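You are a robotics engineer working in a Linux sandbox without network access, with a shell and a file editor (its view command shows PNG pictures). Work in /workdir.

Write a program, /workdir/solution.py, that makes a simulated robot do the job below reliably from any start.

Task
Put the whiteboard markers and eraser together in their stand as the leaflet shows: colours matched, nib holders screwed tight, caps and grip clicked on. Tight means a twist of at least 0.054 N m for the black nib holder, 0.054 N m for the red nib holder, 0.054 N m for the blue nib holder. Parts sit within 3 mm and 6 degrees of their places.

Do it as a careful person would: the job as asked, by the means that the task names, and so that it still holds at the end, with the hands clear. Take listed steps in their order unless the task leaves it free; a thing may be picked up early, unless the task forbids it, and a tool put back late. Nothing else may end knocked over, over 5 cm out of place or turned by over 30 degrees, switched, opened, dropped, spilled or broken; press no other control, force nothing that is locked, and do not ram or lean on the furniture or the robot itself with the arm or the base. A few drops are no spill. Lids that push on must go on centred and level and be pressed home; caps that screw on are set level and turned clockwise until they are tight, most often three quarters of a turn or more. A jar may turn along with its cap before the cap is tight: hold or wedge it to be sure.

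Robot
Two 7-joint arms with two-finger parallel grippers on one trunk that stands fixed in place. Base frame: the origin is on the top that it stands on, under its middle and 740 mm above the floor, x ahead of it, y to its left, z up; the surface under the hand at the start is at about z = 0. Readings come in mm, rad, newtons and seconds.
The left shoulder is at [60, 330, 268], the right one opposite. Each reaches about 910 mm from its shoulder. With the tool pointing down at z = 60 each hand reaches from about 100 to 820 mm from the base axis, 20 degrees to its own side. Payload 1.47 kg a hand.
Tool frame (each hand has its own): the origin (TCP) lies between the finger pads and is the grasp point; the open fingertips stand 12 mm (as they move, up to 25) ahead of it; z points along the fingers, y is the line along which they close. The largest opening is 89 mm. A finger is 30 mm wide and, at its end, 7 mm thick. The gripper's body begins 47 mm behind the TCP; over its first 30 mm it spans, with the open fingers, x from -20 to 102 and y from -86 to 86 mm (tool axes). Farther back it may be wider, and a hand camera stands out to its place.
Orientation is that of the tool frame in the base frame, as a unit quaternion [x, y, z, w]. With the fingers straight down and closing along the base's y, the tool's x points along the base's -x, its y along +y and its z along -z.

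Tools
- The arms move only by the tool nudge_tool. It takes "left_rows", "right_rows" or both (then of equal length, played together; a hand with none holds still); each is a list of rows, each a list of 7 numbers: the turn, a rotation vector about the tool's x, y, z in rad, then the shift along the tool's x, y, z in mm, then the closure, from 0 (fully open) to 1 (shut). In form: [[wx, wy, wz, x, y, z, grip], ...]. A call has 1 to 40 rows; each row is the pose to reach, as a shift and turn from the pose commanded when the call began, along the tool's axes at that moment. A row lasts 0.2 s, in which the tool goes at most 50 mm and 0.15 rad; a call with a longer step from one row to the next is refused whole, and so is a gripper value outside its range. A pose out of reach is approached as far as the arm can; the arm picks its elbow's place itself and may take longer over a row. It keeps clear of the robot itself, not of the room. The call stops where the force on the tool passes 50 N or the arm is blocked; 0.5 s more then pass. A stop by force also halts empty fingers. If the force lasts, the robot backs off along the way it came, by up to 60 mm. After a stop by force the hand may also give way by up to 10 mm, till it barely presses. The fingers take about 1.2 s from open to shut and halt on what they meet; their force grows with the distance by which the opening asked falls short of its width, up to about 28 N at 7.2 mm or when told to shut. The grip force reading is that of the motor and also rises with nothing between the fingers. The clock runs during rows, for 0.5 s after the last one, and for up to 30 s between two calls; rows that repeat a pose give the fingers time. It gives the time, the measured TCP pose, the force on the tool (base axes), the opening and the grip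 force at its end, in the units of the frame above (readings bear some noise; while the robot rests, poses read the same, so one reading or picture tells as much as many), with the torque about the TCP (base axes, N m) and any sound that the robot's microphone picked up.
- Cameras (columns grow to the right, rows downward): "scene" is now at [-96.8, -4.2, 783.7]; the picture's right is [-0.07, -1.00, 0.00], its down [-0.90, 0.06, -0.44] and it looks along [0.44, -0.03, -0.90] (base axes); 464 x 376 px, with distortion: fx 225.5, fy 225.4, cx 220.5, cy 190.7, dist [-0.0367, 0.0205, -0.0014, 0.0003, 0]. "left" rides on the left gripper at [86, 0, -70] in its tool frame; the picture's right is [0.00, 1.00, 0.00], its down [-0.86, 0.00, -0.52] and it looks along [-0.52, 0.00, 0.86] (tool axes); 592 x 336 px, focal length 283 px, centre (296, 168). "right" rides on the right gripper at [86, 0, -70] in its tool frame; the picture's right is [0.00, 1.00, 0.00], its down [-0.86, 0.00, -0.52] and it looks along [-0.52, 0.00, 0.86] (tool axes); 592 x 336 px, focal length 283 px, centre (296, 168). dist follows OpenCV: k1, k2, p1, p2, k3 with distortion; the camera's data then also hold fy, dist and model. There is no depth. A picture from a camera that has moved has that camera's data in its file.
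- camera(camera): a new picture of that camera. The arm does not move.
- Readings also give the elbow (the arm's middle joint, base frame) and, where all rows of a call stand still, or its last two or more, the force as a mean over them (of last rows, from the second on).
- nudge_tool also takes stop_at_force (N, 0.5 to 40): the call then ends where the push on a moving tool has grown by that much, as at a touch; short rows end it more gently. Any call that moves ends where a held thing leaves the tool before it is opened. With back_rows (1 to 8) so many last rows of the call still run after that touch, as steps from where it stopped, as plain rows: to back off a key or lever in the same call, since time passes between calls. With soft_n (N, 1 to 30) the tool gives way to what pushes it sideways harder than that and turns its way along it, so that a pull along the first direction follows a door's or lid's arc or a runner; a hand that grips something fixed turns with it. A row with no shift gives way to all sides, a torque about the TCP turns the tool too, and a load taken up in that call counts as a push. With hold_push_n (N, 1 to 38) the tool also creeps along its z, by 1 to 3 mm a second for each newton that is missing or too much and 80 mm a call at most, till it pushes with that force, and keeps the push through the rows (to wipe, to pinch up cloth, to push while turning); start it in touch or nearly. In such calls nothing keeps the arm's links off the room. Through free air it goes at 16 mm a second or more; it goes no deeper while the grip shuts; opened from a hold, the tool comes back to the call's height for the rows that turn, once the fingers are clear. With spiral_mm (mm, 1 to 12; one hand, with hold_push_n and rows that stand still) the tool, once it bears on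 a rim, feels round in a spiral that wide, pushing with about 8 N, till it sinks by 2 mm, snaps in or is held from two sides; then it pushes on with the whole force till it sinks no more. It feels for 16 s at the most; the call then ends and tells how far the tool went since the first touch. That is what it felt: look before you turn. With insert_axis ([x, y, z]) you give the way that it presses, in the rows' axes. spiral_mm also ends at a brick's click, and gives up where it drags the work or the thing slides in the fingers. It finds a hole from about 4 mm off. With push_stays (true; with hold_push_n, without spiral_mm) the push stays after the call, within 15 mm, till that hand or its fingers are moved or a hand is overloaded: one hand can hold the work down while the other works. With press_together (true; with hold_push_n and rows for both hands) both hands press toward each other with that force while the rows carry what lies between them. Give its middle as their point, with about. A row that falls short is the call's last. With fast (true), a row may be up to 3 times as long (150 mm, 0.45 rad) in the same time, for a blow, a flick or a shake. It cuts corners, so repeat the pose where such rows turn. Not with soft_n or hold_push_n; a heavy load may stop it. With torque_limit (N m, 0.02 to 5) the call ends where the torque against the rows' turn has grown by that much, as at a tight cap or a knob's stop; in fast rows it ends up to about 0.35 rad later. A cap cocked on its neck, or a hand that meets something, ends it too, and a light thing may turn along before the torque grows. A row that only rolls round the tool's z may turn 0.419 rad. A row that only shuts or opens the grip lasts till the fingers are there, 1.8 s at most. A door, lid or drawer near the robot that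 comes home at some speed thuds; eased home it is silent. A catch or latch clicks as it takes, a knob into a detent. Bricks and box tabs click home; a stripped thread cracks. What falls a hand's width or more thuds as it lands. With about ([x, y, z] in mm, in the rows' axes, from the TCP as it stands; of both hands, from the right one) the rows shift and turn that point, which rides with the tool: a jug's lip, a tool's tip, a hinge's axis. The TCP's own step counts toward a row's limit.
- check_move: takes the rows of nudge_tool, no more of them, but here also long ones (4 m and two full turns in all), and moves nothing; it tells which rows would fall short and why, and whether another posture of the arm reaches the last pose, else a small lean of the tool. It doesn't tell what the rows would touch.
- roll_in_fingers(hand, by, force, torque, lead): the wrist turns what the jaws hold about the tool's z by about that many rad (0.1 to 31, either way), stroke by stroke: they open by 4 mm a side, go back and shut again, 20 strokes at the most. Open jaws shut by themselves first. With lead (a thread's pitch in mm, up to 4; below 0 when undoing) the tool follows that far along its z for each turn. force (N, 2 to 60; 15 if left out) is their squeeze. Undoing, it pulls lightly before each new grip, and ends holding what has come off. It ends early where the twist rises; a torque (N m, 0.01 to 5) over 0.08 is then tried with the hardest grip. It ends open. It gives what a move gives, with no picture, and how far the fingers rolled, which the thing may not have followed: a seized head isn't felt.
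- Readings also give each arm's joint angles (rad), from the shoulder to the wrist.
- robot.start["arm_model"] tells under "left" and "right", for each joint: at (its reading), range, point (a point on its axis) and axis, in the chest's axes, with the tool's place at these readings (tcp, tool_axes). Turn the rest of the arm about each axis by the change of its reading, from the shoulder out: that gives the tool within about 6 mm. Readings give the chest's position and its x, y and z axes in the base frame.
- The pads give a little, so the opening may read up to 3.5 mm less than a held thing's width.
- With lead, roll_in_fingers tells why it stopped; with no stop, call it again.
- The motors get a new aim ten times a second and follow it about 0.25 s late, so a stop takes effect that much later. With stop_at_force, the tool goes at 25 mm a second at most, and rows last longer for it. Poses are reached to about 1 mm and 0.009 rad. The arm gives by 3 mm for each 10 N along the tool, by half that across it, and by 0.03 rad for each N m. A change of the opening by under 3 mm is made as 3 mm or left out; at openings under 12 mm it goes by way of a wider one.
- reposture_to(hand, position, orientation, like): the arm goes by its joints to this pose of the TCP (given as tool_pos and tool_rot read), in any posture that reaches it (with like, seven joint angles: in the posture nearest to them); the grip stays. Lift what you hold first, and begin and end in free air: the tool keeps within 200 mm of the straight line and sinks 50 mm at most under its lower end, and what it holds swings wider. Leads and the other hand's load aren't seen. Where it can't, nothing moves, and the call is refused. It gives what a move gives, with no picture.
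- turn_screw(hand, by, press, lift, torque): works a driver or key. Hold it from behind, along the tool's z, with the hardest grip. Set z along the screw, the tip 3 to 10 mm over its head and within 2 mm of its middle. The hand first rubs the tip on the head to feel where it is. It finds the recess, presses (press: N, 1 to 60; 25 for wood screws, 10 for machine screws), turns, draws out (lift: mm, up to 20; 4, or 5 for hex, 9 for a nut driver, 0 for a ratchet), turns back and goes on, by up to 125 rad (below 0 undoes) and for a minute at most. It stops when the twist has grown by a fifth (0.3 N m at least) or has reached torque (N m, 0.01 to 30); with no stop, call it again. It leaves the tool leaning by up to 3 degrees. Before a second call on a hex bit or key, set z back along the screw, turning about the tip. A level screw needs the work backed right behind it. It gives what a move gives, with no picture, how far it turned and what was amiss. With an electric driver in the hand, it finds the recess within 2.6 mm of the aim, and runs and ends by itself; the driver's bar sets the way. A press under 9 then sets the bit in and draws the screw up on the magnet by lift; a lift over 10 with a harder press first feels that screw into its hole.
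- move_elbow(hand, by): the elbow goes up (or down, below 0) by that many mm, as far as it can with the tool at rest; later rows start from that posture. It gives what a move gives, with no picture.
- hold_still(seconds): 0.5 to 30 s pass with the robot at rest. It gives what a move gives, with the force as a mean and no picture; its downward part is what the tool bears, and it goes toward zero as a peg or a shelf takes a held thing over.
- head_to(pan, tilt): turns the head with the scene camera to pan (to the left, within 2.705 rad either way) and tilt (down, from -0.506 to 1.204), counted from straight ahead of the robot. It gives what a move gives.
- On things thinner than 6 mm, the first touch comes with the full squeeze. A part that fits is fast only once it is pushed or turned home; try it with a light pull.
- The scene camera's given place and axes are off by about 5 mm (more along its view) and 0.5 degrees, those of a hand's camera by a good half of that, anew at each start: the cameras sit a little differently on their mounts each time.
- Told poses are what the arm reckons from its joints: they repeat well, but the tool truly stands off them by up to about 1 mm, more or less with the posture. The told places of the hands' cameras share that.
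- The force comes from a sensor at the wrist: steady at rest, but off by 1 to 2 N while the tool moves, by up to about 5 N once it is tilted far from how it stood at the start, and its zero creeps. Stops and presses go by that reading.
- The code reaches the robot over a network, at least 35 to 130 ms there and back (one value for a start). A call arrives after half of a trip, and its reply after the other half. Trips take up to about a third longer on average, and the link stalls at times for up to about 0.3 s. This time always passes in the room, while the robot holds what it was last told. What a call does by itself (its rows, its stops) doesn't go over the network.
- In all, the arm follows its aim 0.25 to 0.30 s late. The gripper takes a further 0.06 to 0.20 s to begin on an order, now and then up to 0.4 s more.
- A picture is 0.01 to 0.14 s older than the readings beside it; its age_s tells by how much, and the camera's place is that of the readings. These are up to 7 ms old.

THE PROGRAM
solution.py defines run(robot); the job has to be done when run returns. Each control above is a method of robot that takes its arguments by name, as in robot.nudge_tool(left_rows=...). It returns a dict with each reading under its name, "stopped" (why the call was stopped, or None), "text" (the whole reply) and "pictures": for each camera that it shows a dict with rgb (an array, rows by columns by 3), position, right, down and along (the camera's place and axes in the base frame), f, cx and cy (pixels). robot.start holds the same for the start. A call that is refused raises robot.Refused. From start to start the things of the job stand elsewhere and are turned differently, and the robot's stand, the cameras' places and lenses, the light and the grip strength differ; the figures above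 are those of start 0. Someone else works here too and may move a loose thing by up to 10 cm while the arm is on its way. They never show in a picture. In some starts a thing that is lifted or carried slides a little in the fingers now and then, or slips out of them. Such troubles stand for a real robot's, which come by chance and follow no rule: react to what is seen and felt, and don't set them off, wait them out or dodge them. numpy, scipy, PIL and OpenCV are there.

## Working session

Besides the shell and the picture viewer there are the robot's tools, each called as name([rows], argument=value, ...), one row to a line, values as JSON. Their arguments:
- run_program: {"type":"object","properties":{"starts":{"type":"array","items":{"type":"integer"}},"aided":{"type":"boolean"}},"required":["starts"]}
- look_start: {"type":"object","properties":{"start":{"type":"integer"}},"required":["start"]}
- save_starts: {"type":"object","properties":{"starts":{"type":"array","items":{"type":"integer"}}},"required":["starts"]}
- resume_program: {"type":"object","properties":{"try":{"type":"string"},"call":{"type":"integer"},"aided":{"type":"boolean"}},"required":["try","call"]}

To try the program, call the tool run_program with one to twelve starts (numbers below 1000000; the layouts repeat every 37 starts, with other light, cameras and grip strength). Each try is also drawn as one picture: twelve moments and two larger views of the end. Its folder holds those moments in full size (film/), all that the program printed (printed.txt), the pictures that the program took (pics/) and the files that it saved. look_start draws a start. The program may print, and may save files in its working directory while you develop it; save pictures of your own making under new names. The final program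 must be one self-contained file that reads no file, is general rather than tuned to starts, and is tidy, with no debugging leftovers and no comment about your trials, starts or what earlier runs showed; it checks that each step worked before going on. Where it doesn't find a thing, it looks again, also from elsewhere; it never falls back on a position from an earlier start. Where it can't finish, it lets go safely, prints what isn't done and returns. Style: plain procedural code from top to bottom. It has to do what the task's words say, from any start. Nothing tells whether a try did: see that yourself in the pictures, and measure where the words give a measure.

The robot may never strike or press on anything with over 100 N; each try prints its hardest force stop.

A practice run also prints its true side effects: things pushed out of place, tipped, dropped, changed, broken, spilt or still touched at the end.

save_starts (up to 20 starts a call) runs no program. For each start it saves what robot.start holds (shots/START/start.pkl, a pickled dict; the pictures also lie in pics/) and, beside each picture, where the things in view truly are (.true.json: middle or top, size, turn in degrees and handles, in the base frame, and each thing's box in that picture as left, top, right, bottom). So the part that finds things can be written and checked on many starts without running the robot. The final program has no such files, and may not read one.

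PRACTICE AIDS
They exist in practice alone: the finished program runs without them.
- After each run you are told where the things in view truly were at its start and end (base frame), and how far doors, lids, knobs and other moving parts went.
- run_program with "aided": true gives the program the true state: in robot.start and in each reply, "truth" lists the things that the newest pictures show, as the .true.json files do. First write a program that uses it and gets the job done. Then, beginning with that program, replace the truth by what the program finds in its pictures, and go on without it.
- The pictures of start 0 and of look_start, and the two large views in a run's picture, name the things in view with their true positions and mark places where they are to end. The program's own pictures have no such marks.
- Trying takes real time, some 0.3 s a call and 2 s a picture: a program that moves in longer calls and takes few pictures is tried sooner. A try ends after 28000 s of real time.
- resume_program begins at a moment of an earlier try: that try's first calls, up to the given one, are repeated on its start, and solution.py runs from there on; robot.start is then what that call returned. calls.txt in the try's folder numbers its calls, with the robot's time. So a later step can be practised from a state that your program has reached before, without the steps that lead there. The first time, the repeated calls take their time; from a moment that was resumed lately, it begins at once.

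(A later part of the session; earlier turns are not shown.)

```bash
cd /workdir; cat src/45_recognition.py
```

```text
# ------------------------------------------------------------------------------------ recognition

def lose_track(name, keep_in_rack=False):
    trust.pop(name, None)
    if name in things:
        last_seen[name] = things.pop(name)[:3, 3]
    if name in seated:
        seated.remove(name)
    if name in racked and not keep_in_rack:
        racked.remove(name)


def range_of(view, points):
    return np.linalg.norm(points - view["pose"][:3, 3], axis=-1)


def beside(view, names):
    """The pixels that show neither these things, nor the robot, nor what it holds."""
    pieces = [piece for name in names if name in things for piece in body_of(name)]
    pieces += [piece for hand, (name, grasp) in held.items() for piece in body_of(name, tool_of(hand) @ grasp)]
    return view["seen"] * (1 - covered(view, pieces, 3))


def well_seen(view, cells):
    """Whether a small part on each of these spots of the table would have been found."""
    seen = beside(view, ["stand", "rack", "leaflet"] + seated + racked)
    around = [sample(seen, project(view, cells + offset)[None])[0] > 0.9 for offset in box((-12, 12), (-12, 12), [0])]
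    return np.all(around, 0) & (range_of(view, cells) < FAR)


def is_bare(view, point):
    """Whether a picture shows nothing but wood round a spot of the table."""
    around = covered(view, [rings([(0, 55)], *point[:2])]) * beside(view, [])
    note("   bare", "%.3f" % ((around * (view["maps"]["wood"] < 0.2)).sum() / (around.sum() + 1)), around.sum())  # dbg
    return (around * (view["maps"]["wood"] < 0.2)).sum() <= 0.06 * around.sum()


def place_holder(name, pose):
    """Note where the stand or the rack is, and with it all that stands in it."""
    things[name] = pose
    for part in seated if name == "stand" else []:
        things[part] = seat_of(part) if part in done else waiting_pose_of(part)
    for part in racked if name == "rack" else []:
        things[part] = slot_of(part)


def template_of(name):
    """Points by which the stand or the rack is told from all else: colour, x, y, z, weight."""
    top = BLOCK[name][2]
    if name == "stand":
        template = [(hue, x + dx, LABEL_ROW, top, 2) for hue, (x, _) in SOCKETS.items() for dx in (-8, 0, 8)]
        template += [("light", x, y, top, 0.7) for x in (-143, -91, -33, 25, 143) for y in (-30, 0, 30)]
        return template + [("wood", x, y, top, 0.4) for x in (-120, -40, 40, 120) for y in (-75, 75)]
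    template = []
    for part, (x, y) in slots.items():
        if part not in racked:
            template += [("dark", x, y, top, 1)] + [("wood", x + dx, y, top, 0.25) for dx in (-20, 20)]
        elif kind_of(part) == "barrel":
            template += [("any", x, y, z, 0.6) for z in (55, 75, 90)] + [("wood", x + dx, y, 90, 0.5) for dx in (-26, 26)]
        else:
            template += [("light", x, y, 90, 2)] + [("wood", x + dx, y, 90, 0.5) for dx in (-20, 20)]
    return template


def match_holder(view, name, pose):
    """Fit the stand or the rack to a picture: its pose, how well its edges and its colours agree, the share in sight."""
    seen = beside(view, seated + (racked if name == "stand" else []))
    shapes = [shape_of(name)]
    if name == "stand":  # its sides may be lit as brightly as its top
        shapes.append([("plain", body_of(name, np.eye(4)))] + shapes[0][1:])
    fits = [fit(view, shape, pose, pose, (10, 10, 0, 0, 0, 0.1), seen, (12, 8, 5, 3, 2, 2)) for shape in shapes]
    pose, support, sight = max(fits, key=lambda found: found[1])
    template = template_of(name)
    pixels = project(view, carry(pose, [point[1:4] for point in template]))[None]
    weights = sample(seen, pixels)[0] * [point[4] for point in template]
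    evidence = [sample(view["maps"][point[0]], pixels)[0, i] for i, point in enumerate(template)]
    return pose, support, (weights @ evidence + 1) / (weights.sum() + 1), sight


def steepness(view, point):
    return (view["pose"][2, 3] - point[2]) / range_of(view, point)


def follow_holder(view, name):
    """Bring the place of the stand or the rack up to date, or give it up where the picture tells against it."""
    believed, top = things[name], carry(things[name], (0, 0, BLOCK[name][2]))
    pose, support, agreement, sight = match_holder(view, name, believed)
    change = (inverse(believed) @ pose)[:2, 3]  # dbg
    if sight > 0.05: note("   follow", name, change, "%.1f" % np.degrees(turn_between(believed, pose)[2]), "sup %.2f agr %.2f sight %.2f r %.0f steep %.2f" % (support, agreement, sight, range_of(view, top), steepness(view, top)))  # dbg
    if sight < 0.2 or range_of(view, top) > FAR or steepness(view, top) < 0.3:
        return
    if support > 0.55 and agreement > 0.7:
        if range_of(view, top) < NEAR or distance(pose, believed) > 8:
            place_holder(name, pose)
    elif sight > 0.3 and (support < 0.3 or agreement < 0.6):
        note("lost", name)  # dbg
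        for part in [name] + (racked if name == "rack" else []):
            lose_track(part, keep_in_rack=True)


def leaflet_foot():
    return carry(things["leaflet"], box([0], np.linspace(-1, 1, 5) * LEAFLET_WIDTH / 2, [0]))


def follow_leaflet(view):
    """Bring the leaflet's place up to date where a picture shows a good part of its edge from near by."""
    believed = things["leaflet"]
    if range_of(view, leaflet_foot()).min() < NEAR:
        seen = beside(view, [name for name in things if name != "leaflet"])
        pose, support, sight = fit(view, shape_of("leaflet"), believed, believed, (6, 6, 0, 0, 0, 0.02), seen, (12, 8, 5, 3, 2))
        if support > 0.6 and sight > 0.08:
            things["leaflet"] = pose


def find_holders(views):
    """Search the pictures for the stand and the rack, as far as they are missing."""
    for name in missing_holders():
        masked = [dict(view, seen=beside(view, ["leaflet", "stand"])) for view in views]
        score, rough = search(masked, template_of(name), 4, np.radians(np.arange(0, 360, 3)))
        matches = [match_holder(view, name, rough) for view in masked if score > 0.35]
        matches = [match for match in matches if match[1] > 0.55 and match[2] > 0.75 and match[3] > 0.45]
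        note("search", name, "%.2f" % score, rough[:2, 3], [np.round(match[1:], 2) for match in matches])  # dbg
        if matches:
            place_holder(name, max(matches, key=lambda match: match[1] * match[3])[0])


def missing_holders():
    return [name for name in ("stand", "rack") if name not in things and (name == "stand" or racked)]


def sort_rack(view):
    """Tell which part stands in which slot: of a row, the red one looks reddest and the blue one bluest."""
    for part in racked:
        shaft = rings([(z, thickness_of(part) / 2 - 1) for z in ((68, 84) if kind_of(part) == "barrel" else (45, 80))])
        top = [carry(things[part], rings(WHITE_END))] if kind_of(part) == "cartridge" else []
        mine = covered(view, [carry(things[part], shaft)]) * (1 - covered(view, top, 2))
        mine *= beside(view, [other for other in racked if other != part])
        tints[slots[part]] = tints.get(slots[part], 1.0) + (view["rgb"] * mine[..., None]).sum((0, 1))
    for kind in RACK_ROWS:
        parts = [part for part in racked if kind_of(part) == kind]
        places = [slots[part] for part in parts]
        likeness = [[np.log(tints[place]) @ TINT[colour_of(part)] for place in places] for part in parts]
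        if parts:
            slots.update((parts[i], places[j]) for i, j in zip(*linear_sum_assignment(likeness, maximize=True)))
    place_holder("rack", things["rack"])


def top_of(name):
    return body_of(name)[0][1::2]


def free_sight(view):
    """The pixels in which a loose part may show: the table, the stand's and the rack's bare tops, colour on their sides."""
    pixels = np.stack(np.meshgrid(*map(np.arange, view["seen"].shape[::-1])), -1)
    seen = beside(view, ["stand", "rack"]) * over_table(on_level(view, pixels, 10), -10)
    for name in ("stand", "rack"):
        if name in things:
            marks = [carry(things[name], piece) for _, pieces in shape_of(name)[name == "stand":] for piece in pieces]
            marks += [carry(things[name], rings([(BLOCK[name][2], SOCKET_RADIUS)], *spot)) for spot in SOCKETS.values() if name == "stand"]
            faces = np.maximum(covered(view, [top_of(name)]), covered(view, body_of(name), 3) * view["vivid"])
            seen = np.maximum(seen, faces * (1 - covered(view, marks, 3)))
    if "leaflet" in things:
        margin = LEAFLET_MARGIN * (range_of(view, leaflet_foot()).min() < NEAR)
        printed = np.maximum(body_of("leaflet", np.eye(4))[0], (margin, -np.inf, 0))
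        seen *= 1 - covered(view, [carry(things["leaflet"], printed)], 3)
    return seen * beside(view, seated + racked)


def patch_of(view, name, pose):
    return covered(view, [carry(pose, piece) for piece in shape_of(name)[0][1]])


def overlap(patch, blob, seen):
    """How well a patch and a blob agree; the blob's half-sure pixels may lie inside the patch or outside."""
    return (patch * np.minimum(2 * blob, 1)).sum() / ((patch * seen).sum() + ((1 - patch) * ramp(blob, 0.5, 1)).sum() + 1)


def level_at(point):
    """The height of what a loose part would rest on at a spot."""
    for name in ("stand", "rack"):
        if name in things and (abs(carry(inverse(things[name]), point)[:2]) < np.array(BLOCK[name][:2]) / 2 - 2).all():
            return BLOCK[name][2]
    return 0.0


def centre_of(mask):
    moments = cv2.moments(mask)
    return np.array([moments["m10"], moments["m01"]]) / max(moments["m00"], 1e-6)


def paleness(view, patch):
    return (patch * view["maps"]["plain"] * (1 - view["maps"]["dark"])).sum() / (patch.sum() + 1)


def has_band(view, pose):
    """Whether a picture shows the white label of a barrel at the pose."""
    return paleness(view, covered(view, [carry(pose, rings([(z, 8) for z in BAND]))])) > 0.35


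def explain(view, seen, blob, name):
    """The resting pose in which a part looks most like a blob, and how like: (score, pose)."""
    pixel = centre_of(blob)
    level = level_at(on_level(view, pixel, BLOCK["stand"][2] + 6))
    height = level + thickness_of(name) / (2 if kind_of(name) in PROFILE else 5)
    point = on_level(view, pixel, height)
    if not 0.3 < blob.sum() / (patch_of(view, name, shift(z=level) @ lying(name, point, 0)).sum() + 1) < 3:
        return 0, None
    guesses = []
    headings = ALL_ROUND[:12] if kind_of(name) in ("cap", "pad", "grip") else ALL_ROUND
    for pose in [lying(name, point, heading) for heading in headings] + [standing(point)]:
        pose = shift(z=level) @ pose
        for _ in range(2):
            pose = shift(*(point - on_level(view, centre_of(patch_of(view, name, pose) * seen), height))) @ pose
        guesses.append((overlap(patch_of(view, name, pose), blob, seen), pose))
    found = [(0, None)]
    guesses = [guess for guess in guesses if guess[0] > 0.5 and (kind_of(name) != "barrel" or has_band(view, guess[1]))]
    for _, pose in sorted(guesses, key=lambda guess: -guess[0])[:4]:
        pose, support, sight = fit_on_table(view, shape_of(name), pose, middle_of(name, pose), seen, (4, 3, 2, 2))
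        found.append((overlap(patch_of(view, name, pose), blob, seen) * (0.5 + 0.5 * support) * (sight > 0.7), pose))
    return max(found, key=lambda guess: guess[0])


def sightings(view, seen, names):
    """Those loose parts, all of one colour, that a picture shows: name -> (pose, how well it is seen)."""
    if not names:
        return {}
    kernel, colour = np.ones((3, 3), np.uint8), view["maps"][colour_of(names[0])] * seen
    colour = cv2.morphologyEx(cv2.morphologyEx(colour, cv2.MORPH_OPEN, kernel), cv2.MORPH_CLOSE, kernel) * seen
    count, labels, boxes, centres = cv2.connectedComponentsWithStats((colour > 0.35).astype(np.uint8))
    blobs = []
    for label in np.flatnonzero(boxes[1:, 4] > 40) + 1:
        point, blob = on_level(view, centres[label], 10), np.pad(labels == label, 3).astype(np.uint8)
        rim = cv2.dilate(blob, kernel, iterations=2) - blob
        whole = np.pad(seen, 3)[rim > 0].mean()
        worth = ramp(whole, 0.5, 0.9) * min(NEAR / range_of(view, point), 1) * ramp(steepness(view, point), 0.1, 0.45)
        better_known = any(np.linalg.norm(middle_of(name) - point) < 30 and trust.get(name, 0) > worth
                           for name in names if name in things)
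        if whole > 0.55 and range_of(view, point) < FAR + 40 and not better_known:
            blobs.append((colour * cv2.dilate(blob, kernel)[3:-3, 3:-3], worth))
    if not blobs:
        return {}
    options = [[explain(view, seen, blob, name) for blob, _ in blobs] for name in names]
    least = 0.7 if kind_of(names[0]) in BLOCK else 0.58
    merits = np.array([[max(score - least, 0) for score, _ in row] for row in options])
    SCORES[0] = {names[i]: (merits[i, j] + least, merits[:, j] + least, blobs[j][1]) for i, j in zip(*linear_sum_assignment(merits, maximize=True))}  # dbg
    pairs = zip(*linear_sum_assignment(merits, maximize=True))
    return {names[i]: (options[i][j][1], blobs[j][1] * ramp(options[i][j][0], 0.45, 0.82)) for i, j in pairs if merits[i, j] > 0}


def end_for_end(name, pose):
    """The pose of a cap or a block that is turned round on its place."""
    return pose @ (spin(np.pi) if kind_of(name) in BLOCK else shift(z=length_of(name)) @ tip_over(np.pi) @ spin(np.pi))


def is_gone(view, seen, name, found):
    """Whether a picture shows the place of a loose part bare, or another part there."""
    patch, middle = patch_of(view, name, things[name]), middle_of(name)
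    for other, (pose, worth) in found.items():
        clash = 35 if kind_of(other) == "barrel" else 14 * (worth >= trust.get(name, 0))
        if other != name and np.linalg.norm(middle_of(other, pose) - middle) < clash:
            return True
    around = covered(view, body_of(name), 6)
    in_sight = (around * seen).sum() > 0.92 * around.sum() and around[1:-1, 1:-1].sum() == around.sum() > 100
    return in_sight and range_of(view, middle) < FAR and (view["maps"][colour_of(name)] * around).sum() < 0.25 * patch.sum()


def taken_by(view, found):
    return covered(view, [piece for name, (pose, _) in found.items() for piece in body_of(name, pose)], 2)


def note_on_end(view, name):
    """A long part may stand on end right below where it left the fingers; tells whether a picture shows it there."""
    pose = shift(z=level_at(let_go_at[name])) @ standing(let_go_at[name])
    seen = beside(view, in_front_of(view, middle_of(name, pose)))
    pose, support, sight = fit_on_table(view, shape_of(name), pose, middle_of(name, pose), seen, (12, 8, 5, 3, 2, 2))
    ON_END[0] = support, sight, 0, is_shown(view, name, pose), pose  # dbg
    if support < 0.24 or sight < 0.6 or not is_shown(view, name, pose):
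        return False
    things[name], trust[name], let_go_at[name] = pose, 1, middle_of(name, pose)
    note("   on end", name, OFF(name))  # dbg
    return True


def note_parts(view, focus):
    """Bring the places of the loose parts up to date."""
    free, busy = free_sight(view), seated + racked + in_hands()
    on_end = [name for name in slots if name in let_go_at and name not in busy and note_on_end(view, name)]
    free, busy = free * beside(view, on_end), busy + on_end
    tops = covered(view, [top_of(name) for name in ("stand", "rack") if name in things])
    for colour in ("plain", "green") + COLOURS[::-1]:
        names = [name for name in PARTS if colour_of(name) == colour and name not in busy]
        seen = free * beside(view, ["stand", "leaflet"]) if colour == "plain" else free
        barrel = [name for name in names if kind_of(name) == "barrel"]
        found = sightings(view, seen, barrel)
        found.update(sightings(view, seen * (1 - taken_by(view, found)), [name for name in names if name not in barrel]))
        for name in names:
            open_to = seen * (1 - tops) if name in things and middle_of(name)[2] < 30 else seen
            if name in things and is_gone(view, open_to, name, found):
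                note("gone", name, things[name][:3, 3])  # dbg
                lose_track(name)
            if name in found and found[name][1] >= trust.get(name, 0):
                pose, trust[name] = found[name]
                note_part(view, name, pose)
            elif name == focus and name in things:
                pose, support, sight = fit_on_table(view, shape_of(name), things[name], middle_of(name), open_to)
                note("   tracked", name, support, sight)  # dbg
                if support > (0.38 if name in slots else 0.55) and sight > 0.4:
                    note_part(view, name, pose)
                elif sight > 0.6:
                    lose_track(name)
        free = free * (1 - taken_by(view, found))


def note_part(view, name, pose):
    """Take a sighting for true; a cap's open end is the one that looks dark within."""
    axis = 0 if kind_of(name) in BLOCK else 2
    if name not in things or np.linalg.norm(middle_of(name, pose) - middle_of(name)) > 20:
        oriented.discard(name)
    elif kind_of(name) in ("cap", "pad", "grip") and pose[:3, axis] @ things[name][:3, axis] < 0:
        pose = end_for_end(name, pose)
    things[name] = pose
    away = range_of(view, middle_of(name))
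    end_on = (middle_of(name) - view["pose"][:3, 3]) @ pose[:3, 2] / away
    if kind_of(name) == "cap" and abs(end_on) > 0.5 and away < NEAR and not is_upright(pose):
        facing, brightness = pose if end_on > 0 else end_for_end(name, pose), view["rgb"].sum(2)
        bore, inner, outer = (covered(view, [carry(facing, rings([(0, radius)]))]) > 0 for radius in (5, 7.5, 9.5))
        if (outer > inner).sum() > 20 and bore.any() and view["seen"][outer].mean() > 0.9:
            shade = np.median(brightness[bore]) / np.median(brightness[outer > inner])
            SHADE[0] = shade, abs(end_on), facing; note("   shade", name, "%.2f %.2f" % (shade, end_on))  # dbg
            if not 0.5 < shade < 0.62:
                things[name] = facing if shade < 0.56 else end_for_end(name, facing)
                oriented.add(name)
    note("   noted", name, OFF(name), "r %.0f" % away, "oriented" * (name in oriented))  # dbg


def in_front_of(view, point):
    """The parts in the stand and in the rack that may hide what stands at a point."""
    return [name for name in seated + racked if name in things and range_of(view, middle_of(name)) < range_of(view, point)
            and np.linalg.norm((middle_of(name) - point)[:2]) > 12]


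def is_shown(view, name, pose):
    """Whether a picture shows the upper end of a part that stands at the pose; None if it can't tell."""
    kind, middle = kind_of(name), middle_of(name, pose)
    low = length_of(name) - (3 if kind == "cartridge" else 18)
    ends = [np.maximum(piece, (-99, -99, low)) * (0.8, 0.8, 1) for piece in body_of(name, np.eye(4)) if piece[:, 2].max() > low]
    patch = covered(view, [carry(pose, piece) for piece in ends])
    alike = [other for other in seated + racked if other != name and colour_of(other) == colour_of(name)]
    seen = patch * beside(view, in_front_of(view, middle) + ([] if kind == "cartridge" else alike))
    if seen.sum() < max(0.4 * patch.sum(), 30) or range_of(view, middle) > NEAR or patch[1:-1, 1:-1].sum() < patch.sum():
        return None
    share = paleness(view, seen) if kind == "cartridge" else (seen * view["maps"][colour_of(name)]).sum() / seen.sum()
    note("   shown", name, "%.2f" % share)  # dbg
    return None if 0.35 < share < 0.65 else bool(share > 0.5)


def note_returns(view):
    """A part that went missing over its slot or its seat may have dropped in there."""
    for name in [name for name in PARTS if name in last_seen and name not in [*things, *racked, *in_hands()]]:
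        homes = [(racked, slot_of(name))] if name in slots and "rack" in things else []
        if RESTS_ON[name] in done + ["stand"] and name != "pad":
            homes.append((seated, waiting_pose_of(name)))
        for company, pose in homes:
            if np.linalg.norm((last_seen[name] - pose[:3, 3])[:2]) < 40 and name not in things and is_shown(view, name, pose):
                note("returned", name, pose[:3, 3])  # dbg
                company.append(name)
                things[name] = pose


def take_stock(views, focus=None):
    """Bring what is known of the things up to date with the last of these pictures."""
    for name in [name for name in ("stand", "rack") if name in things and (name == "stand" or racked)]:
        follow_holder(views[-1], name)
    find_holders(views)
    if "leaflet" in things:
        follow_leaflet(views[-1])
    if racked and "rack" in things:
        sort_rack(views[-1])
    if not missing_holders():
        note_returns(views[-1])
        note_parts(views[-1], focus)
```

```bash
cd /workdir; cat src/40_vision.py
```

```text
# ----------------------------------------------------------------------------------------- vision
# A shape is a list of (colour, pieces); a piece is a set of points whose convex hull is solid.

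def ramp(values, zero, one):
    return np.clip((values - zero) / (one - zero), 0, 1)


def colour_maps(camera, rgb):
    """The picture balanced on the table's wood, and how much each pixel is of each colour."""
    smooth = cv2.GaussianBlur(rgb.astype(np.float32), (0, 0), 0.7) + 1
    red, green, blue = smooth.transpose(2, 0, 1)
    wooden = (red > 1.13 * green) & (red < 1.6 * green) & (blue > 0.48 * green) & (blue < 0.78 * green) & (green > 35)
    if wooden.mean() > 0.08 or camera not in balance:
        balance[camera] = WOOD / np.median(smooth[wooden], 0) if wooden.any() else np.full(3, 1 / 85)
    gains = balance[camera].astype(np.float32)
    level = smooth.mean(2) * gains[1]
    red, green, blue = np.log(smooth * gains + 0.06).transpose(2, 0, 1)
    warmth = red - blue
    maps = {"red": ramp(red - green, 0.45, 0.65), "blue": ramp(warmth, -0.1, -0.3) * ramp(blue - green, 0, 0.1),
            "green": ramp(np.minimum(green - red, green - blue), 0.08, 0.22)}
    dull = (1 - maps["red"]) * (1 - maps["blue"]) * (1 - maps["green"])
    plain = dull * ramp(warmth, 0.43, 0.29)
    wood = dull * ramp(warmth, 0.33, 0.47) * ramp(level, 0.3, 0.45)
    shaded = dull * (ramp(level, 0.55, 0.42) + ramp(level, 0.3, 0.2)) / 2
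    maps.update(plain=plain, black=np.maximum(plain * ramp(level, 1.0, 0.75), shaded),
                light=plain * ramp(level, 0.95, 1.25), dark=ramp(level, 0.7, 0.45), wood=wood, any=1 - wood)
    return cv2.GaussianBlur(rgb * gains, (0, 0), 0.5), maps


def project(view, points):
    local = carry(view["to_camera"], points)
    return local[..., :2] / np.maximum(local[..., 2:], 1) * view["focal"] + view["centre"]


def on_level(view, pixels, height):
    """Where the rays through pixels meet a level."""
    rays = (np.asarray(pixels, float) - view["centre"]) / view["focal"]
    rays = np.concatenate([rays, np.ones(rays.shape[:-1] + (1,))], -1) @ view["pose"][:3, :3].T
    eye = view["pose"][:3, 3]
    return eye + rays * ((height - eye[2]) / np.minimum(rays[..., 2], -0.02))[..., None]


def sample(image, pixels):
    pixels = np.clip(pixels, -50, 5000).astype(np.float32)
    return cv2.remap(image, pixels[..., 0], pixels[..., 1], cv2.INTER_LINEAR)


def covered(view, pieces, grow=0):
    """The pixels that convex pieces cover."""
    mask = np.zeros(view["rgb"].shape[:2], np.uint8)
    for piece in pieces:
        piece = piece[carry(view["to_camera"], piece)[:, 2] > 8]
        if len(piece) > 2:
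            corners = np.clip(project(view, piece), -4000, 4000) * 8
            cv2.fillConvexPoly(mask, cv2.convexHull(corners.round().astype(np.int32)), 1, shift=3)
    if grow:
        mask = cv2.dilate(mask, cv2.getStructuringElement(cv2.MORPH_ELLIPSE, (2 * grow + 1,) * 2))
    return mask.astype(np.float32)


def box(x, y, z):
    return np.array(list(itertools.product(x, y, z)), float)


def rings(profile, x=0.0, y=0.0):
    angles = np.linspace(0, 2 * np.pi, 24, endpoint=False)
    return np.array([(x + r * np.cos(a), y + r * np.sin(a), z) for z, r in profile for a in angles])


BALL = rings([(-1, 0), (-0.7, 0.74), (0, 1.03), (0.7, 0.74), (1, 0)])[::2]


def finger_pads(width):
    tips, half = fingertips(width) - 0.5, width / 2 + 0.7
    rim = [(end * x, tips - back) for end in (1, -1) for x, back in ((15.4, 42), (15.4, 3.2), (14.5, 1), (12.3, 0))]
    return [np.array([(x, side * y, z) for x, z in rim for y in (half, half + 6.2)]) for side in (1, -1)]


def feet_pieces():
    pieces = [carry(frame(row[:3], row[3:12].reshape(3, 3)),
                    (box(*zip(-row[12:15], row[12:15]))[:, None] + BALL * row[15]).reshape(-1, 3))
              for row in np.vstack([MAST[2:4], FEET[1::2]])]
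    return pieces + [rings([(0, 49), (47, 49)], -2)] + [rings([(0, 65), (11, 65)], x, y) for x, y, _ in SHOULDER.values()]


def robot_pieces(camera):
    pieces = [spot + BALL * 28 for spot in np.linspace(*POLE, 25)]
    for hand in HANDS:
        width = width_of(hand)
        balls = hand_balls(width)
        if hand == camera:
            balls = balls[balls[:, 4] > 0][len(PALM_BALLS):]
            pieces += [carry(tool_of(hand), pad) for pad in finger_pads(width)]
            shank = np.vstack([box((-16, 16), (width / 2, width / 2 + thick), [fingertips(width) - back])
                               for thick, back in ((7, 9), (13, 70))])
            pieces += [carry(tool_of(hand), shank * (1, side, 1)) for side in (1, -1)]
        centres, radii, _ = arm_balls(hand, joints_of(hand)[None], balls)
        pieces += [centre + BALL * (radius + (2 if hand == camera else 6)) for centre, radius in zip(centres[0], radii)]
    return pieces


def prepare(camera, picture):
    rgb, focal = picture["rgb"], np.array([picture["f"], picture.get("fy", picture["f"])])
    centre = np.array([picture["cx"], picture["cy"]]) - 0.5
    within = np.ones(rgb.shape[:2], np.float32)
    if "dist" in picture:
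        lens = np.array([[focal[0], 0, centre[0]], [0, focal[1], centre[1]], [0, 0, 1]])
        rgb, within = (cv2.undistort(image, lens, np.array(picture["dist"], float)) for image in (rgb, within))
    axes = Rotation.from_matrix(np.column_stack([picture[key] for key in ("right", "down", "along")])).as_matrix()
    pose = frame(picture["position"], axes) @ mounting.get(camera, np.eye(4))
    view = {"camera": camera, "pose": pose, "to_camera": inverse(pose), "focal": focal, "centre": centre}
    view["rgb"], view["maps"] = colour_maps(camera, rgb)
    vivid = sum(view["maps"][colour] for colour in ("red", "blue", "green")) > 0.6
    view["vivid"] = cv2.dilate(vivid.astype(np.float32), np.ones((9, 9), np.uint8))
    hidden = np.maximum(covered(view, robot_pieces(camera), 2), covered(view, feet_pieces(), 2) * (1 - view["vivid"]))
    view["seen"] = (within > 0.99) * (1 - hidden)
    return view


def take_picture(robot, camera):
    reply = robot.camera(camera=camera)
    picture = reply["pictures"][camera]
    TRUTH[0] = reply.get("truth")  # dbg
    keep_picture(camera, picture)  # dbg
    if camera not in mounting and opening.get(camera) == FULLY_OPEN:
        calibrate(prepare(camera, picture))
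    return prepare(camera, picture)


def shape_of(name):
    """How a thing looks, its largest patch of colour first."""
    kind, colour = kind_of(name), colour_of(name)
    if kind == "leaflet":
        return [("plain", [np.array([(x, y, z) for x, z in ((0, 2), LEAFLET_TOP) for y in (-210, 210)], float)])]
    if kind == "stand":
        (length, width, top), (a, b) = BLOCK[kind], np.array(LABEL_SIZE) / 2
        labels = [(hue, [box((x - a, x + a), (LABEL_ROW - b, LABEL_ROW + b), [top])]) for hue, (x, _) in SOCKETS.items()]
        return [("light", [box((-length / 2, length / 2), (-width / 2, width / 2), [top])])] + labels
    if kind == "rack":
        return [(hue, [piece + (x, y, RACK_FLOOR) for piece in pieces]) for part, (x, y) in slots.items()
                for hue, pieces in [racked_shape_of(part)]]
    if kind == "barrel":
        return [(colour, [rings([(0, 10.5), (BAND[0], 10.5)])]), ("any", body_of(name, np.eye(4)))]
    if kind == "cartridge":
        return [(colour, [rings([(0, 6), (WHITE_END[0][0], 6)])]), ("light", [rings(WHITE_END)])]
    if kind == "grip":
        length, width, top = BLOCK[kind]
        return [(colour, [np.vstack([box((cut - length / 2, length / 2 - cut), (cut - width / 2, width / 2 - cut), heights)
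                                     for cut, heights in ((0.3, (2, top - 2)), (2, (0.5, top)))])])]
    return [(colour, body_of(name, np.eye(4)))]


def racked_shape_of(name):
    """What shows well of a part in the rack, or of its empty slot."""
    if name not in racked:
        return "dark", [rings([(BLOCK["rack"][2] - RACK_FLOOR, thickness_of(name) / 2 + 0.6)])]
    if kind_of(name) == "cartridge":
        return shape_of(name)[1]
    return "any", [np.maximum(piece, (-99, -99, BAND[0])) for piece in body_of(name, np.eye(4))]


def body_of(name, pose=None):
    """Convex pieces, in the base frame, of all that a thing hides."""
    kind, pose = kind_of(name), things[name] if pose is None else pose
    if kind in BLOCK:
        length, width, height = BLOCK[kind]
        pieces = [box((-length / 2, length / 2), (-width / 2, width / 2), (0, height))]
    elif kind == "leaflet":
        pieces = [np.vstack([shape_of(name)[0][1][0], box([LEAFLET_FOOT], (-210, 210), [0])])]
    else:
        pieces = [rings(piece) for piece in PROFILE[kind]]
    return [carry(pose, piece) for piece in pieces]


def outline(view, pieces, pose, spacing=2.0):
    """Points along the silhouette of a union of pieces, and their outward directions in the picture."""
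    hulls = []
    for piece in pieces:
        pixels = np.clip(project(view, carry(pose, piece)), -3000, 3000)
        order = cv2.convexHull(pixels.astype(np.float32), returnPoints=False)[:, 0]
        edges = np.roll(pixels[order], -1, 0) - pixels[order]
        lengths = np.linalg.norm(edges, axis=1) + 1e-9
        hulls.append((piece[order], pixels[order], lengths, edges[:, ::-1] * (1, -1) / lengths[:, None]))
    points, normals = [], []
    for i, (corners, _, lengths, outward) in enumerate(hulls):
        ends = np.cumsum(lengths)
        count = int(np.clip(ends[-1] / spacing, 12, 240))
        along = (np.arange(count) + 0.5) * ends[-1] / count
        edge = np.searchsorted(ends, along)
        share = (1 - (ends[edge] - along) / lengths[edge])[:, None]
        spots = corners[edge] * (1 - share) + np.roll(corners, -1, 0)[edge] * share
        pixels, keep = project(view, carry(pose, spots)) + outward[edge], np.ones(count, bool)
        for _, rim, _, faces in hulls[:i] + hulls[i + 1:]:
            keep &= (pixels @ faces.T - (rim * faces).sum(1)).max(1) > 0
        points.append(spots[keep])
        normals.append(outward[edge][keep])
    return np.vstack(points), np.vstack(normals)


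def edges_of(view, seen, shape, pose, span):
    """For outline points that are in sight: where they are, their normals, and how far off their edge lies."""
    steps = np.arange(-span - 3, span + 3.1, 0.5)
    middle, found = np.arange(6, len(steps) - 6), [np.zeros((1, 7))]
    for colour, pieces in shape:
        points, normals = outline(view, pieces, pose)
        if not len(points):
            continue
        points = carry(pose, points)
        lines = project(view, points)[:, None] + normals[:, None] * steps[:, None]
        sight, member, rgb = sample(seen, lines), sample(view["maps"][colour], lines), sample(view["rgb"], lines)
        change = np.linalg.norm(rgb[:, 2:] - rgb[:, :-2], axis=2)
        leaving = sum(member[:, middle - k] - member[:, middle + k] for k in (3, 4, 5)) / 3
        merit = ramp(leaving, 0.25, 0.7) * change[:, middle - 1] * (sight[:, middle - 3] * sight[:, middle + 3] > 0.9)
        best = np.argmax(merit / (1 + (steps[middle] / (span + 1)) ** 2), 1)
        around = middle[best][:, None] + np.arange(-2, 3)
        weights = np.take_along_axis(change, around - 1, 1) ** 3 + 1e-12
        offsets = np.where(merit.max(1) > 0.015, (steps[around] * weights).sum(1) / weights.sum(1), np.nan)
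        in_sight = (sight[:, len(steps) // 2] > 0.9) & (carry(view["to_camera"], points)[:, 2] > 20)
        found.append(np.c_[points, normals, offsets, in_sight])
    found = np.vstack(found)
    return found[found[:, 6] > 0, :6], found[:, 6].mean()


def fit(view, shape, pose, pivot, leeway, seen=None, spans=(8, 5, 3, 2, 2)):
    """Move a pose about a pivot, by about the leeway (3 shifts, 3 turns), till the shape lies on the picture.

    Gives the pose, the share of the outline in sight that found its edge, and the share that is in sight.
    """
    seen, leeway = view["seen"] if seen is None else seen, np.array(leeway, float) + 1e-6
    change, moved, support, sight = np.zeros(6), pose, 0.0, 0.0
    for span in spans:
        edges, sight = edges_of(view, seen, shape, moved, span)
        hits = edges[np.isfinite(edges[:, 5])]
        if len(hits) < 6:
            return moved, 0.0, sight
        points, normals, offsets = hits[:, :3], hits[:, 3:5], hits[:, 5]
        motions = list(pivot[:3, :3].T) + [np.cross(axis, points - pivot[:3, 3]) for axis in pivot[:3, :3].T]
        pixels = project(view, points)
        slopes = np.column_stack([((project(view, points + 1e-3 * motion) - pixels) * normals).sum(1) * 1e3
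                                  for motion in motions])
        step = np.zeros(6)
        for scale in (0.8, 0.4, 0.25):
            weights = 0.3 / (1 + ((offsets - slopes @ step) / max(scale * span, 0.6)) ** 2) ** 2
            step = np.linalg.solve((slopes.T * weights) @ slopes + np.diag(leeway ** -2),
                                   (slopes.T * weights) @ offsets - change / leeway ** 2)
        change += step
        moved = pivot @ frame(change[:3], Rotation.from_rotvec(change[3:]).as_matrix()) @ inverse(pivot) @ pose
        support = (abs(offsets - slopes @ step) < 1.3).sum() / len(edges)
    return moved, support, sight


def fit_on_table(view, shape, pose, middle, seen=None, spans=(8, 5, 3, 2, 2)):
    return fit(view, shape, pose, frame(middle), (10, 10, 0, 0, 0, 0.3), seen, spans)


def calibrate(view):
    """Correct a hand camera's place by where it sees its own open fingers."""
    hand = view["camera"]
    tool, shape = tool_of(hand), [("black", finger_pads(width_of(hand)))]
    tips = covered(view, [carry(tool, np.maximum(pad, (-99, -99, 1))) for pad in shape[0][1]], 14)
    tips *= 1 - covered(view, [carry(tool, box((14, 16), (side * 49, side * 60), (-30, -5))) for side in (1, -1)], 10)
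    seeming, support, _ = fit(view, shape, tool, view["pose"], (3, 3, 3, 0.004, 0.004, 0.005), tips, (12, 8, 4, 2, 2))
    note("calibrate", hand, "%.2f" % support, (inverse(tool) @ seeming)[:3, 3])  # dbg
    if support > 0.5:
        mounting[hand] = view["to_camera"] @ tool @ inverse(seeming) @ view["pose"]


def over_table(points, inset=0.0):
    pose, half = room["table"]
    return (abs(carry(inverse(pose), points)[..., :2]) < half - inset).all(-1)


def search(views, template, step, headings, inset=0.0):
    """The place and heading on the table where a template's points (colour, x, y, z, weight) match best."""
    pad = int(max(np.hypot(x, y) for _, x, y, _, _ in template) / step) + 2
    pose, half = room["table"]
    corners = carry(pose, box((-half[0], half[0]), (-half[1], half[1]), [0]))
    xs, ys = (np.arange(corners[:, i].min() - pad * step, corners[:, i].max() + pad * step, step) for i in (0, 1))
    grid = np.stack(np.meshgrid(xs, ys, [0.0], indexing="ij"), -1)[:, :, 0]
    evidence = {}
    for height in {z for _, _, _, z, _ in template}:
        pixels = [project(view, grid + height * UP) for view in views]
        sights = [sample(view["seen"], spots) / np.linalg.norm(grid - view["pose"][:3, 3], axis=2) ** 2 * 1e6
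                  for view, spots in zip(views, pixels)]
        for colour in {hue for hue, _, _, z, _ in template if z == height}:
            total = sum((2 * sample(view["maps"][colour], spots) - 1) * sight for view, spots, sight in zip(views, pixels, sights))
            evidence[colour, height] = (total / (sum(sights) + 0.05)).astype(np.float32)
    inner = grid[pad:-pad, pad:-pad]
    allowed, best = over_table(inner, inset), (-np.inf, None)
    for heading in headings:
        score = np.zeros(inner.shape[:2], np.float32)
        for colour, x, y, z, weight in template:
            i, j = np.round(rotation_z(heading)[:2, :2] @ (x, y) / step).astype(int) + pad
            score += weight * evidence[colour, z][i:i + score.shape[0], j:j + score.shape[1]]
        score[~allowed] = -np.inf
        if score.max() > best[0]:
            best = score.max(), frame(inner.reshape(-1, 3)[score.argmax()]) @ spin(heading)
    return best[0] / sum(abs(point[4]) for point in template), best[1]


def find_table(views):
    xs = np.arange(-1300, 1301, 8.0)
    grid = np.stack(np.meshgrid(xs + 300, xs, [0.0], indexing="ij"), -1)[:, :, 0]
    wood, hidden = np.zeros(grid.shape[:2], bool), np.hypot(grid[..., 0], grid[..., 1]) < 1000
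    for view in views:
        pixels = project(view, grid)
        sight = sample(view["seen"], pixels) > 0.5
        wood |= sight & (sample(view["maps"]["wood"] * (1 - view["maps"]["dark"]), pixels) > 0.7)
        hidden &= ~sight
    wood = cv2.morphologyEx(wood.astype(np.uint8), cv2.MORPH_OPEN, np.ones((5, 5), np.uint8))
    _, labels = cv2.connectedComponents(cv2.dilate(wood | hidden, np.ones((5, 5), np.uint8)))
    top = (wood > 0) & (labels == np.bincount(labels[wood > 0]).argmax())
    centre, size, angle = cv2.minAreaRect(grid[top][:, :2].astype(np.float32))
    room["table"] = shift(*centre) @ spin(np.radians(angle)), np.array(size) / 2


def find_leaflet(views):
    """Find the leaflet; the wall is behind it, and furniture may stand at the table's ends."""
    slope, edge = LEAFLET_TOP[0] / LEAFLET_TOP[1], LEAFLET_WIDTH / 2
    across = np.linspace(20 - edge, edge - 20, 9)
    template = [("light", z * slope, y, z, 1) for z in (14, 90, 170, 250) for y in across]
    template += [("wood", -16, y, 0, 1.5) for y in across]
    template += [("wood", z * slope, y, z, 2.5) for z in (14, 50, 90) for y in (-edge - 16, edge + 16)]
    score, pose = search(views, template, 10, np.radians(np.arange(0, 360, 4)), 120)
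    note("leaflet", "%.2f" % score)  # dbg
    if score < 0.3:
        return
    for view in views:
        better, support, sight = fit_on_table(view, shape_of("leaflet"), pose, pose[:3, 3], spans=(5, 3, 2))
        if support * sight > 0.25 and distance(better, pose) < 30:
            pose = better
    things["leaflet"] = pose
    table, half = room["table"]
    sides = [(table @ spin(k * np.pi / 2), half[k % 2]) for k in range(4)]
    back = int(np.argmax([side[:3, 0] @ pose[:3, 0] for side, _ in sides]))
    room["walls"] = [solid(sides[back][0] @ shift(sides[back][1] + 1020), (1000, 3000, 3000))]
    room["walls"] += [solid(side @ shift(out + 1150), (1000, 3000, 300)) for side, out in sides[1 - back % 2::2]]
```

```bash
cd /workdir; cat src/10_geometry.py | sed -n 1,135p; cat src/05_debug.py; cat dev/t_one.py; cat dev/env.py
```

```text
"""Puts the whiteboard markers and the eraser together in their stand.

Lengths are in mm, angles in rad, forces in N. A pose is a 4 x 4 matrix in the base frame. The pose
of a part has its origin in the middle of the end that goes down, and its z toward the other end.
"""
import itertools
import re

import cv2
import numpy as np
from scipy.optimize import linear_sum_assignment
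from scipy.spatial.transform import Rotation

# ---------------------------------------------------------------------------------------- the set

COLOURS = ("black", "red", "blue")
PARTS = [colour + " " + kind for kind in ("barrel", "cartridge", "nib holder", "cap") for colour in COLOURS] + ["pad", "grip"]
RESTS_ON = dict(zip(PARTS, ["stand"] * 3 + PARTS[:9] + ["stand", "pad"]))
# Round parts, as stacked pieces of (height, radius) rings.
PROFILE = {
    "barrel": [[(0, 10.5), (79, 10.5)], [(79, 8.5), (86, 8.5)]],
    "cartridge": [[(0, 6.0), (88, 6.0)]],
    "nib holder": [[(0, 10.5), (18, 10.5)], [(18, 7.0), (29, 7.0), (37, 3.0)], [(37, 2.6), (44, 1.2)]],
    "cap": [[(0, 10.5), (34.5, 10.5), (36, 9.0)]],
}
BAND, WHITE_END = (43, 66), [(83, 6), (86, 6), (88, 4.5)]  # a barrel's label, a cartridge's upper end
BLOCK = {"stand": (300, 76, 36), "rack": (160, 96, 30), "pad": (100, 44, 14), "grip": (100, 44, 20)}
SOCKETS = {"black": (-120, 8), "red": (-62, 8), "blue": (-4, 8)}
LABEL_ROW, LABEL_SIZE, SOCKET_RADIUS = -24, (30, 14), 11.1
TRAY, TRAY_SIZE = (88, 0), (102, 46)
SEAT = {"barrel": 8, "cartridge": 12, "nib holder": 88, "cap": 105, "pad": 31, "grip": 45}
ENTRANCE = {"barrel": 36, "cartridge": 94, "nib holder": 100, "cap": 132, "pad": 36, "grip": 49}
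RESTS_HIGH = {"nib holder": 5, "cap": 1.4, "grip": 1.5}  # above its seat, till it is screwed or pressed
SEATED_WITHIN = {"barrel": 14, "cartridge": 30, "nib holder": 4, "cap": 8, "pad": 2.6, "grip": 1.4}
PITCH, RUN_DOWN, TIGHT = 1.6, 20, 0.054  # a nib holder's thread, the turn that runs it down, the twist in N m
COLLAR, STEM = 18, 14  # of a nib holder: the collar's height, the stem's thickness
RACK_ROWS = {"barrel": -28, "cartridge": 28}
RACK_COLUMNS, RACK_FLOOR = (-55, 0, 55), 5
NIB_DROOP = np.radians(15)
LEAFLET_WIDTH, LEAFLET_FOOT, LEAFLET_TOP = 420, 193, (153, 265)
LEAFLET_MARGIN = 16  # blank along its lower edge
TINT = {"black": (0, 0, 0), "red": (1, -1, 0), "blue": (-1, 0, 1)}
WOOD = np.array([1.30, 1.0, 0.64])

# -------------------------------------------------------------------------------------- the robot

HANDS = ("left", "right")
OTHER = {"left": "right", "right": "left"}
SIDE = {"left": 1, "right": -1}
SHOULDER = {"left": np.array([60.0, 330, 268]), "right": np.array([60.0, -330, 268])}
JOINT_SIGNS = {"left": np.array([-1.0, 1, -1, 1, -1, 1, -1]), "right": np.ones(7)}
LOWEST = np.array([-3.054, -2.024, -3.054, -0.052, -3.054, -1.658, -3.054])
HIGHEST = np.array([3.054, 2.059, 3.054, 3.159, 3.054, 3.106, 3.054])
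OFFSETS = np.array([[0, 0, 0], [0, 0, 0], [0, 0, 293], [52.5, 0, 0], [-77.5, 0, 342.5], [0, 0, 0],
                    [-76, 0, 97], [0, 0, 149.8]])
FLANGE = np.diag([-1.0, -1, 1])
# Balls that cover the right arm: link, x, y, z, radius. The left arm is its mirror image.
ARM_BALLS = np.array([
    [0, 0, 0, -225, 52], [0, 0, 0, -180, 49], [0, 0, 0, -135, 49], [0, 0, -8, -90, 48],
    [0, 0, -18, -45, 45], [0, 0, -10, 0, 48], [1, 0, 70, 0, 50], [1, 0, 80, 60, 42],
    [1, 0, 70, 125, 50], [1, 0, 10, 130, 50], [1, 0, 0, 180, 46], [2, 0, 0, -70, 46],
    [2, 22, 14, -38, 45], [2, 52, 20, 0, 47], [3, 0, -60, 0, 48], [3, -38, -72, 36, 42],
    [3, -77, -66, 76, 46], [3, -77, -5, 85, 47], [3, -77, 0, 150, 43], [4, 0, 0, -150, 42],
    [4, 0, -22, -110, 40], [4, 0, -50, -72, 32], [4, 0, -58, -36, 32], [4, 0, -48, 0, 40],
    [5, 0, 0, 0, 41], [5, -40, 0, 0, 41], [5, -76, 0, 0, 44], [5, -76, 0, 45, 44],
    [5, -76, 0, 82, 46]], float)
# Balls that cover the gripper's body and camera, in the tool frame: x, y, z, radius.
PALM_BALLS = np.array([[0, -22, -72, 31], [0, 22, -72, 31], [0, -15, -112, 38], [0, 15, -112, 38],
                       [-38, 0, -92, 23], [-38, 0, -110, 23], [58, 0, -98, 14], [93, 0, -82, 20]], float)
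FULLY_OPEN = 88.7
LINK_MARGIN, MAST_MARGIN, BODY_MARGIN = 15, 12, 26  # kept to the things, to the mast and to the arms
CAUTIONS = (1.0, 0.73, 0.45)  # the shares of these margins that are tried in turn where room is short
UP = np.array([0.0, 0, 1])
CAMERA, CAMERA_TILT = (86, 0, -70), 0.66  # a hand camera's place, and its best line of sight from the tool's z
NEAR, FAR = 330, 540  # how far off a camera places a part well, and how far off it still finds it
MIDDLE = np.array([330.0, 0, 0])  # of the space in which both arms work

# ------------------------------------------------------------------------------ how things are held

ALL_ROUND = np.arange(24) * np.pi / 12
# Spots at which a part is tried on a rim, from the middle outward, and at which a thread is made to catch.
RIM_TAPS = np.array([(0.72 * k ** 0.5 * np.cos(2.4 * k), 0.72 * k ** 0.5 * np.sin(2.4 * k)) for k in range(24)])
THREAD_TAPS = np.array([(0, 0)] + [(1.7 * np.cos(angle), 1.7 * np.sin(angle)) for angle in ALL_ROUND[::5]] + [(0, 0)])
TAP_SPREAD = {"cartridge": 1.25, "nib holder": 2.4, "cap": 2.4, "pad": 1, "grip": 1}
# So far off its seat, across and along the line of the fingers, a part surely lands on the rim.
ON_RIM = {"nib holder": (10, 0), "pad": (0, 5), "grip": (0, 5)}
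HOVER, WAITS_ABOVE, FINGER_GAP, TABLE_GAP = 70, 18, 14, 1.8
# How far from a part's lower end the fingers begin, if it is taken lying.
FINGER_FOOT = {"barrel": 48, "cartridge": 60, "nib holder": -2, "cap": 2.5, "pad": 6.5, "grip": 5}
# For a part that is taken standing: the height of the grasp on it, and its depth in the fingers.
UPRIGHT_GRASP = {"barrel": (62, 24), "cartridge": (81, 8), "nib holder": (9, 7), "cap": (26, 10)}
# For a round part that lies: penalty, the camera's heading from the part's upper end, lean. The
# fingers lean toward the lower end, so that they still point down when the part has been stood up.
LYING_GRASPS = ((0.0, np.pi, 0.62), (0.2, np.pi, 0.45), (0.6, np.pi, 0.25), (0.8, 0, -0.9), (1.0, np.pi, 0),
                (1.2, 0, -0.65), (2.0, 0, -0.35))

# ------------------------------------------------------------------------- what the program knows

now = {}      # the latest readings
opening = {}  # hand -> the opening that was last asked of it
held = {}     # hand -> (name of the part, its pose in the tool frame)
girth = {}    # hand -> the opening at which it gripped that part
things = {}   # name -> pose
room = {}     # table (outline) and wall (solid)
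trust = {}    # name -> how good the sighting of a loose part was, from 0 to 1
last_seen = {}  # name -> where a thing that is missing was last
let_go_at = {}  # part -> where its middle was when it last left the fingers
seated = []   # the parts that have been put in their seats
done = []     # the parts that are fast in their seats
oriented = set()  # the caps whose open end is known
sounds = []   # what was heard since the last part was taken
shunned = []  # the plans that the arms could not carry out
slots = {}    # part -> its place in the rack
racked = []   # the parts that still stand in the rack
tints = {}    # slot of the rack -> the sum of the colours that were seen in it
taken_upright = set()  # the parts that stood on end when they were last taken
mounting = {}  # camera -> correction of its told pose
balance = {}  # camera -> colour gains
chance = np.random.default_rng(0)


def kind_of(name):
    return name.split(" ", 1)[1] if name.startswith(COLOURS) else name


def colour_of(name):
    return {"pad": "plain", "grip": "green"}.get(name, name.split(" ")[0])


def length_of(name):
    kind = kind_of(name)
    return PROFILE[kind][-1][-1][0] if kind in PROFILE else BLOCK[kind][2]


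def thickness_of(name):
import pickle, time, sys  # dbg
import numpy as np  # dbg
np.set_printoptions(precision=2, suppress=True, linewidth=200)  # dbg
LOG = open("log.txt", "w")  # dbg
def note(*words): print("%6.1f" % now.get("time", 0), *words, file=LOG, flush=True)  # dbg
SHOTS = [0]  # dbg
def keep_picture(camera, picture): SHOTS[0] += 1; note("picture", SHOTS[0], camera); pickle.dump(dict(now={k: v for k, v in now.items() if k not in ("text", "arm_model")}, camera=camera, picture=dict(picture, rgb=cv2.imencode(".png", picture["rgb"])[1]), things=dict(things), held=dict(held), room=dict(room), done=list(done), seated=list(seated), oriented=set(oriented), slots=dict(slots), racked=list(racked), mounting=dict(mounting), truth=TRUTH[0]), open("v%03d.pkl" % SHOTS[0], "wb"))  # dbg
TRUTH = [None]  # dbg
CHOICE = [None]  # dbg
ROBOT = [None]  # dbg
def TWIST(name): return [(t["name"][-6:], t["yaw"], t["foot_top_z"], t["tilt"]) for t in TRUTH[0] or [] if t["name"] in (name, colour_of(name) + " marker barrel")]  # dbg
def HOLD(hand):  # dbg
    name, grasp = held[hand]; mine = tool_of(hand) @ grasp  # dbg
    for t in [t for t in TRUTH[0] or [] if truth_name(t["name"]) == name]:  # dbg
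        off = tool_of(hand)[:3, :3].T @ (np.array(t["centre"]) - middle_of(name, mine)); tilt = t["tilt"] - np.degrees(np.arccos(np.clip(mine[2, 2], -1, 1)))  # dbg
        if np.linalg.norm(off) > 3 or abs(tilt) > 3.5: return "%s %.0f w %.1f" % (off, tilt, width_of(hand))  # dbg
SCORES, SHADE, ON_END = [None], [None], [None]  # dbg
def OFF(name): return [str((middle_of(name) - t["centre"]).round(1)) for t in TRUTH[0] or [] if truth_name(t["name"]) == name] or "?"  # dbg
def FINAL():  # dbg
    T = load_truth(TRUTH[0] or []); things.update({k: T[k] for k in T if k == "stand"})  # dbg
    return " ".join("%s %.1f/%.1f" % (n, np.linalg.norm((T[n] - seat_of(n))[:2, 3]), (T[n] - seat_of(n))[2, 3]) for n in T if n in PARTS and distance(T[n], seat_of(n)) > 2.2), len(T)  # dbg
# t_one.py run ids [lose names] : take_stock on single kept pictures, each from its own state
import sys
exec(open('/workdir/dev/env.py').read())
run=sys.argv[1]
for i in eval(sys.argv[2]):
    v,d=loadv(f'/workdir/runs/{run}/v{i:03d}.pkl');TRUTH[0]=d['truth'];seated[:]=d['seated'];trust.clear()
    for n in sys.argv[3:]: lose_track(n)
    print('--',i);take_stock([v])
import glob,sys
sys.path.insert(0,'/workdir/dev')
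_src=''.join(open(f).read() for f in ['/workdir/src/10_geometry.py','/workdir/src/05_debug.py']+sorted(glob.glob('/workdir/src/[2-9]*.py'))+['/workdir/dev/truthlib.py'])
exec(compile(_src.replace('open("log.txt", "w")','sys.stdout'),'all','exec'))
open('/tmp/all.py','w').write(_src)
from layouts import layout
def reset():
    for d in(now,opening,held,things,room,slots,mounting,balance,tints,last_seen,trust): d.clear()
    done.clear();racked.clear()
def start(s):
    reset();st=pickle.load(open(f'/workdir/shots/{s}/start.pkl','rb'));now.update(st);return st
def show(view,items=(),scale=2,mask=True,crop=None,flip=None):
    im=np.clip(255*(view['rgb'][:,:,::-1]/2.4)**.75,0,255).astype(np.uint8)
    if mask: im[view['seen']<.5]//=2
    im=cv2.resize(im,None,fx=scale,fy=scale,interpolation=cv2.INTER_CUBIC)
    for shape,pose,col in items:
        for c,pieces in shape:
            p,n=outline(view,pieces,pose,1.5);p=carry(pose,p);p=p[carry(view['to_camera'],p)[:,2]>10]
            for u in ((project(view,p)+.5)*scale-.5).round().astype(int):
                if 0<=u[0]<im.shape[1] and 0<=u[1]<im.shape[0]: im[u[1],u[0]]=col
    if crop is not None:
        u=((project(view,np.array(crop[0],float))+.5)*scale).astype(int);r=crop[1]
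        im=cv2.copyMakeBorder(im,2*r,2*r,2*r,2*r,0);u=np.clip(u+2*r,r,np.array(im.shape[1::-1])-r);im=im[u[1]-r:u[1]+r,u[0]-r:u[0]+r]
    return np.ascontiguousarray(im[::-1,::-1]) if view['camera']!='scene' else im
def sheet(ims,cols,out='/workdir/view/a.png',labels=None):
    h=max(i.shape[0] for i in ims);w=max(i.shape[1] for i in ims);S=np.zeros((h*((len(ims)+cols-1)//cols),w*cols,3),np.uint8)
    for k,i in enumerate(ims):
        S[k//cols*h:k//cols*h+i.shape[0],k%cols*w:k%cols*w+i.shape[1]]=i
        if labels: cv2.putText(S,str(labels[k]),(k%cols*w+3,k//cols*h+13),0,.45,(0,255,255),1)
    cv2.imwrite(out,S)
def loadv(f,state=True):
    d=pickle.load(open(f,'rb'));now.update(d['now']);d['picture']['rgb']=cv2.imdecode(d['picture']['rgb'],1)
    if state:
        for k in('things','held','room','slots','mounting'): globals()[k].clear();globals()[k].update(d[k])
        done[:]=d['done'];racked[:]=d['racked']
    return prepare(d['camera'],d['picture']),d
def yaw(p): return heading_of(p[:3,0])
def rack_of(T):
    a,b=T['blue barrel'][:3,3],T['red barrel'][:3,3]; c=T['blue cartridge'][:3,3]; k=T['black barrel'][:3,3]
    p=(c+k)/2;p[2]=0; return frame(p)@spin(heading_of(b-a))
def default_slots():
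    slots.update({c+' '+k:(x,RACK_ROWS[k]) for k,cs in(('barrel',('blue','black','red')),('cartridge',('red','blue','black'))) for c,x in zip(cs,RACK_COLUMNS)})
def files(run): return sorted(glob.glob(f'/workdir/runs/{run}/v*.pkl'))
def loadx(f):
    v,d=loadv(f); seated[:]=d.get('seated',d['done']); T=load_truth(d['truth'] or [])
    return v,d,T
def load_state(f):
    """state from truth, for pictures of oracle runs"""
    v,d,T=loadx(f); s=int(f.split('start')[1].split('/')[0]); L=load_truth(layout(s).values()); default_slots()
    if 'stand' in T: things['stand']=T['stand']
    things.setdefault('stand',L['stand']); things['rack']=rack_of(L); H=[h[0] for h in held.values()]
    for n in T:
        if n not in seated+racked+H and n!='leaflet' and (kind_of(n) in PROFILE and T[n][2,3]>7 and is_upright(T[n]) or n in('pad','grip') and T[n][2,3]>20): seated.append(n); things[n]=T[n]
    for n in racked: things[n]=L[n]
    TRUTH[0]=d['truth']
    if '/01' in f or '/02' in f and int(f.split('runs/')[1][:3])<25:
        h=v['camera']
        if h in mounting: mounting[h]=mounting[h]@shift(z=-2.1); v=prepare(h,d['picture'])
    return v,d,T,L
```

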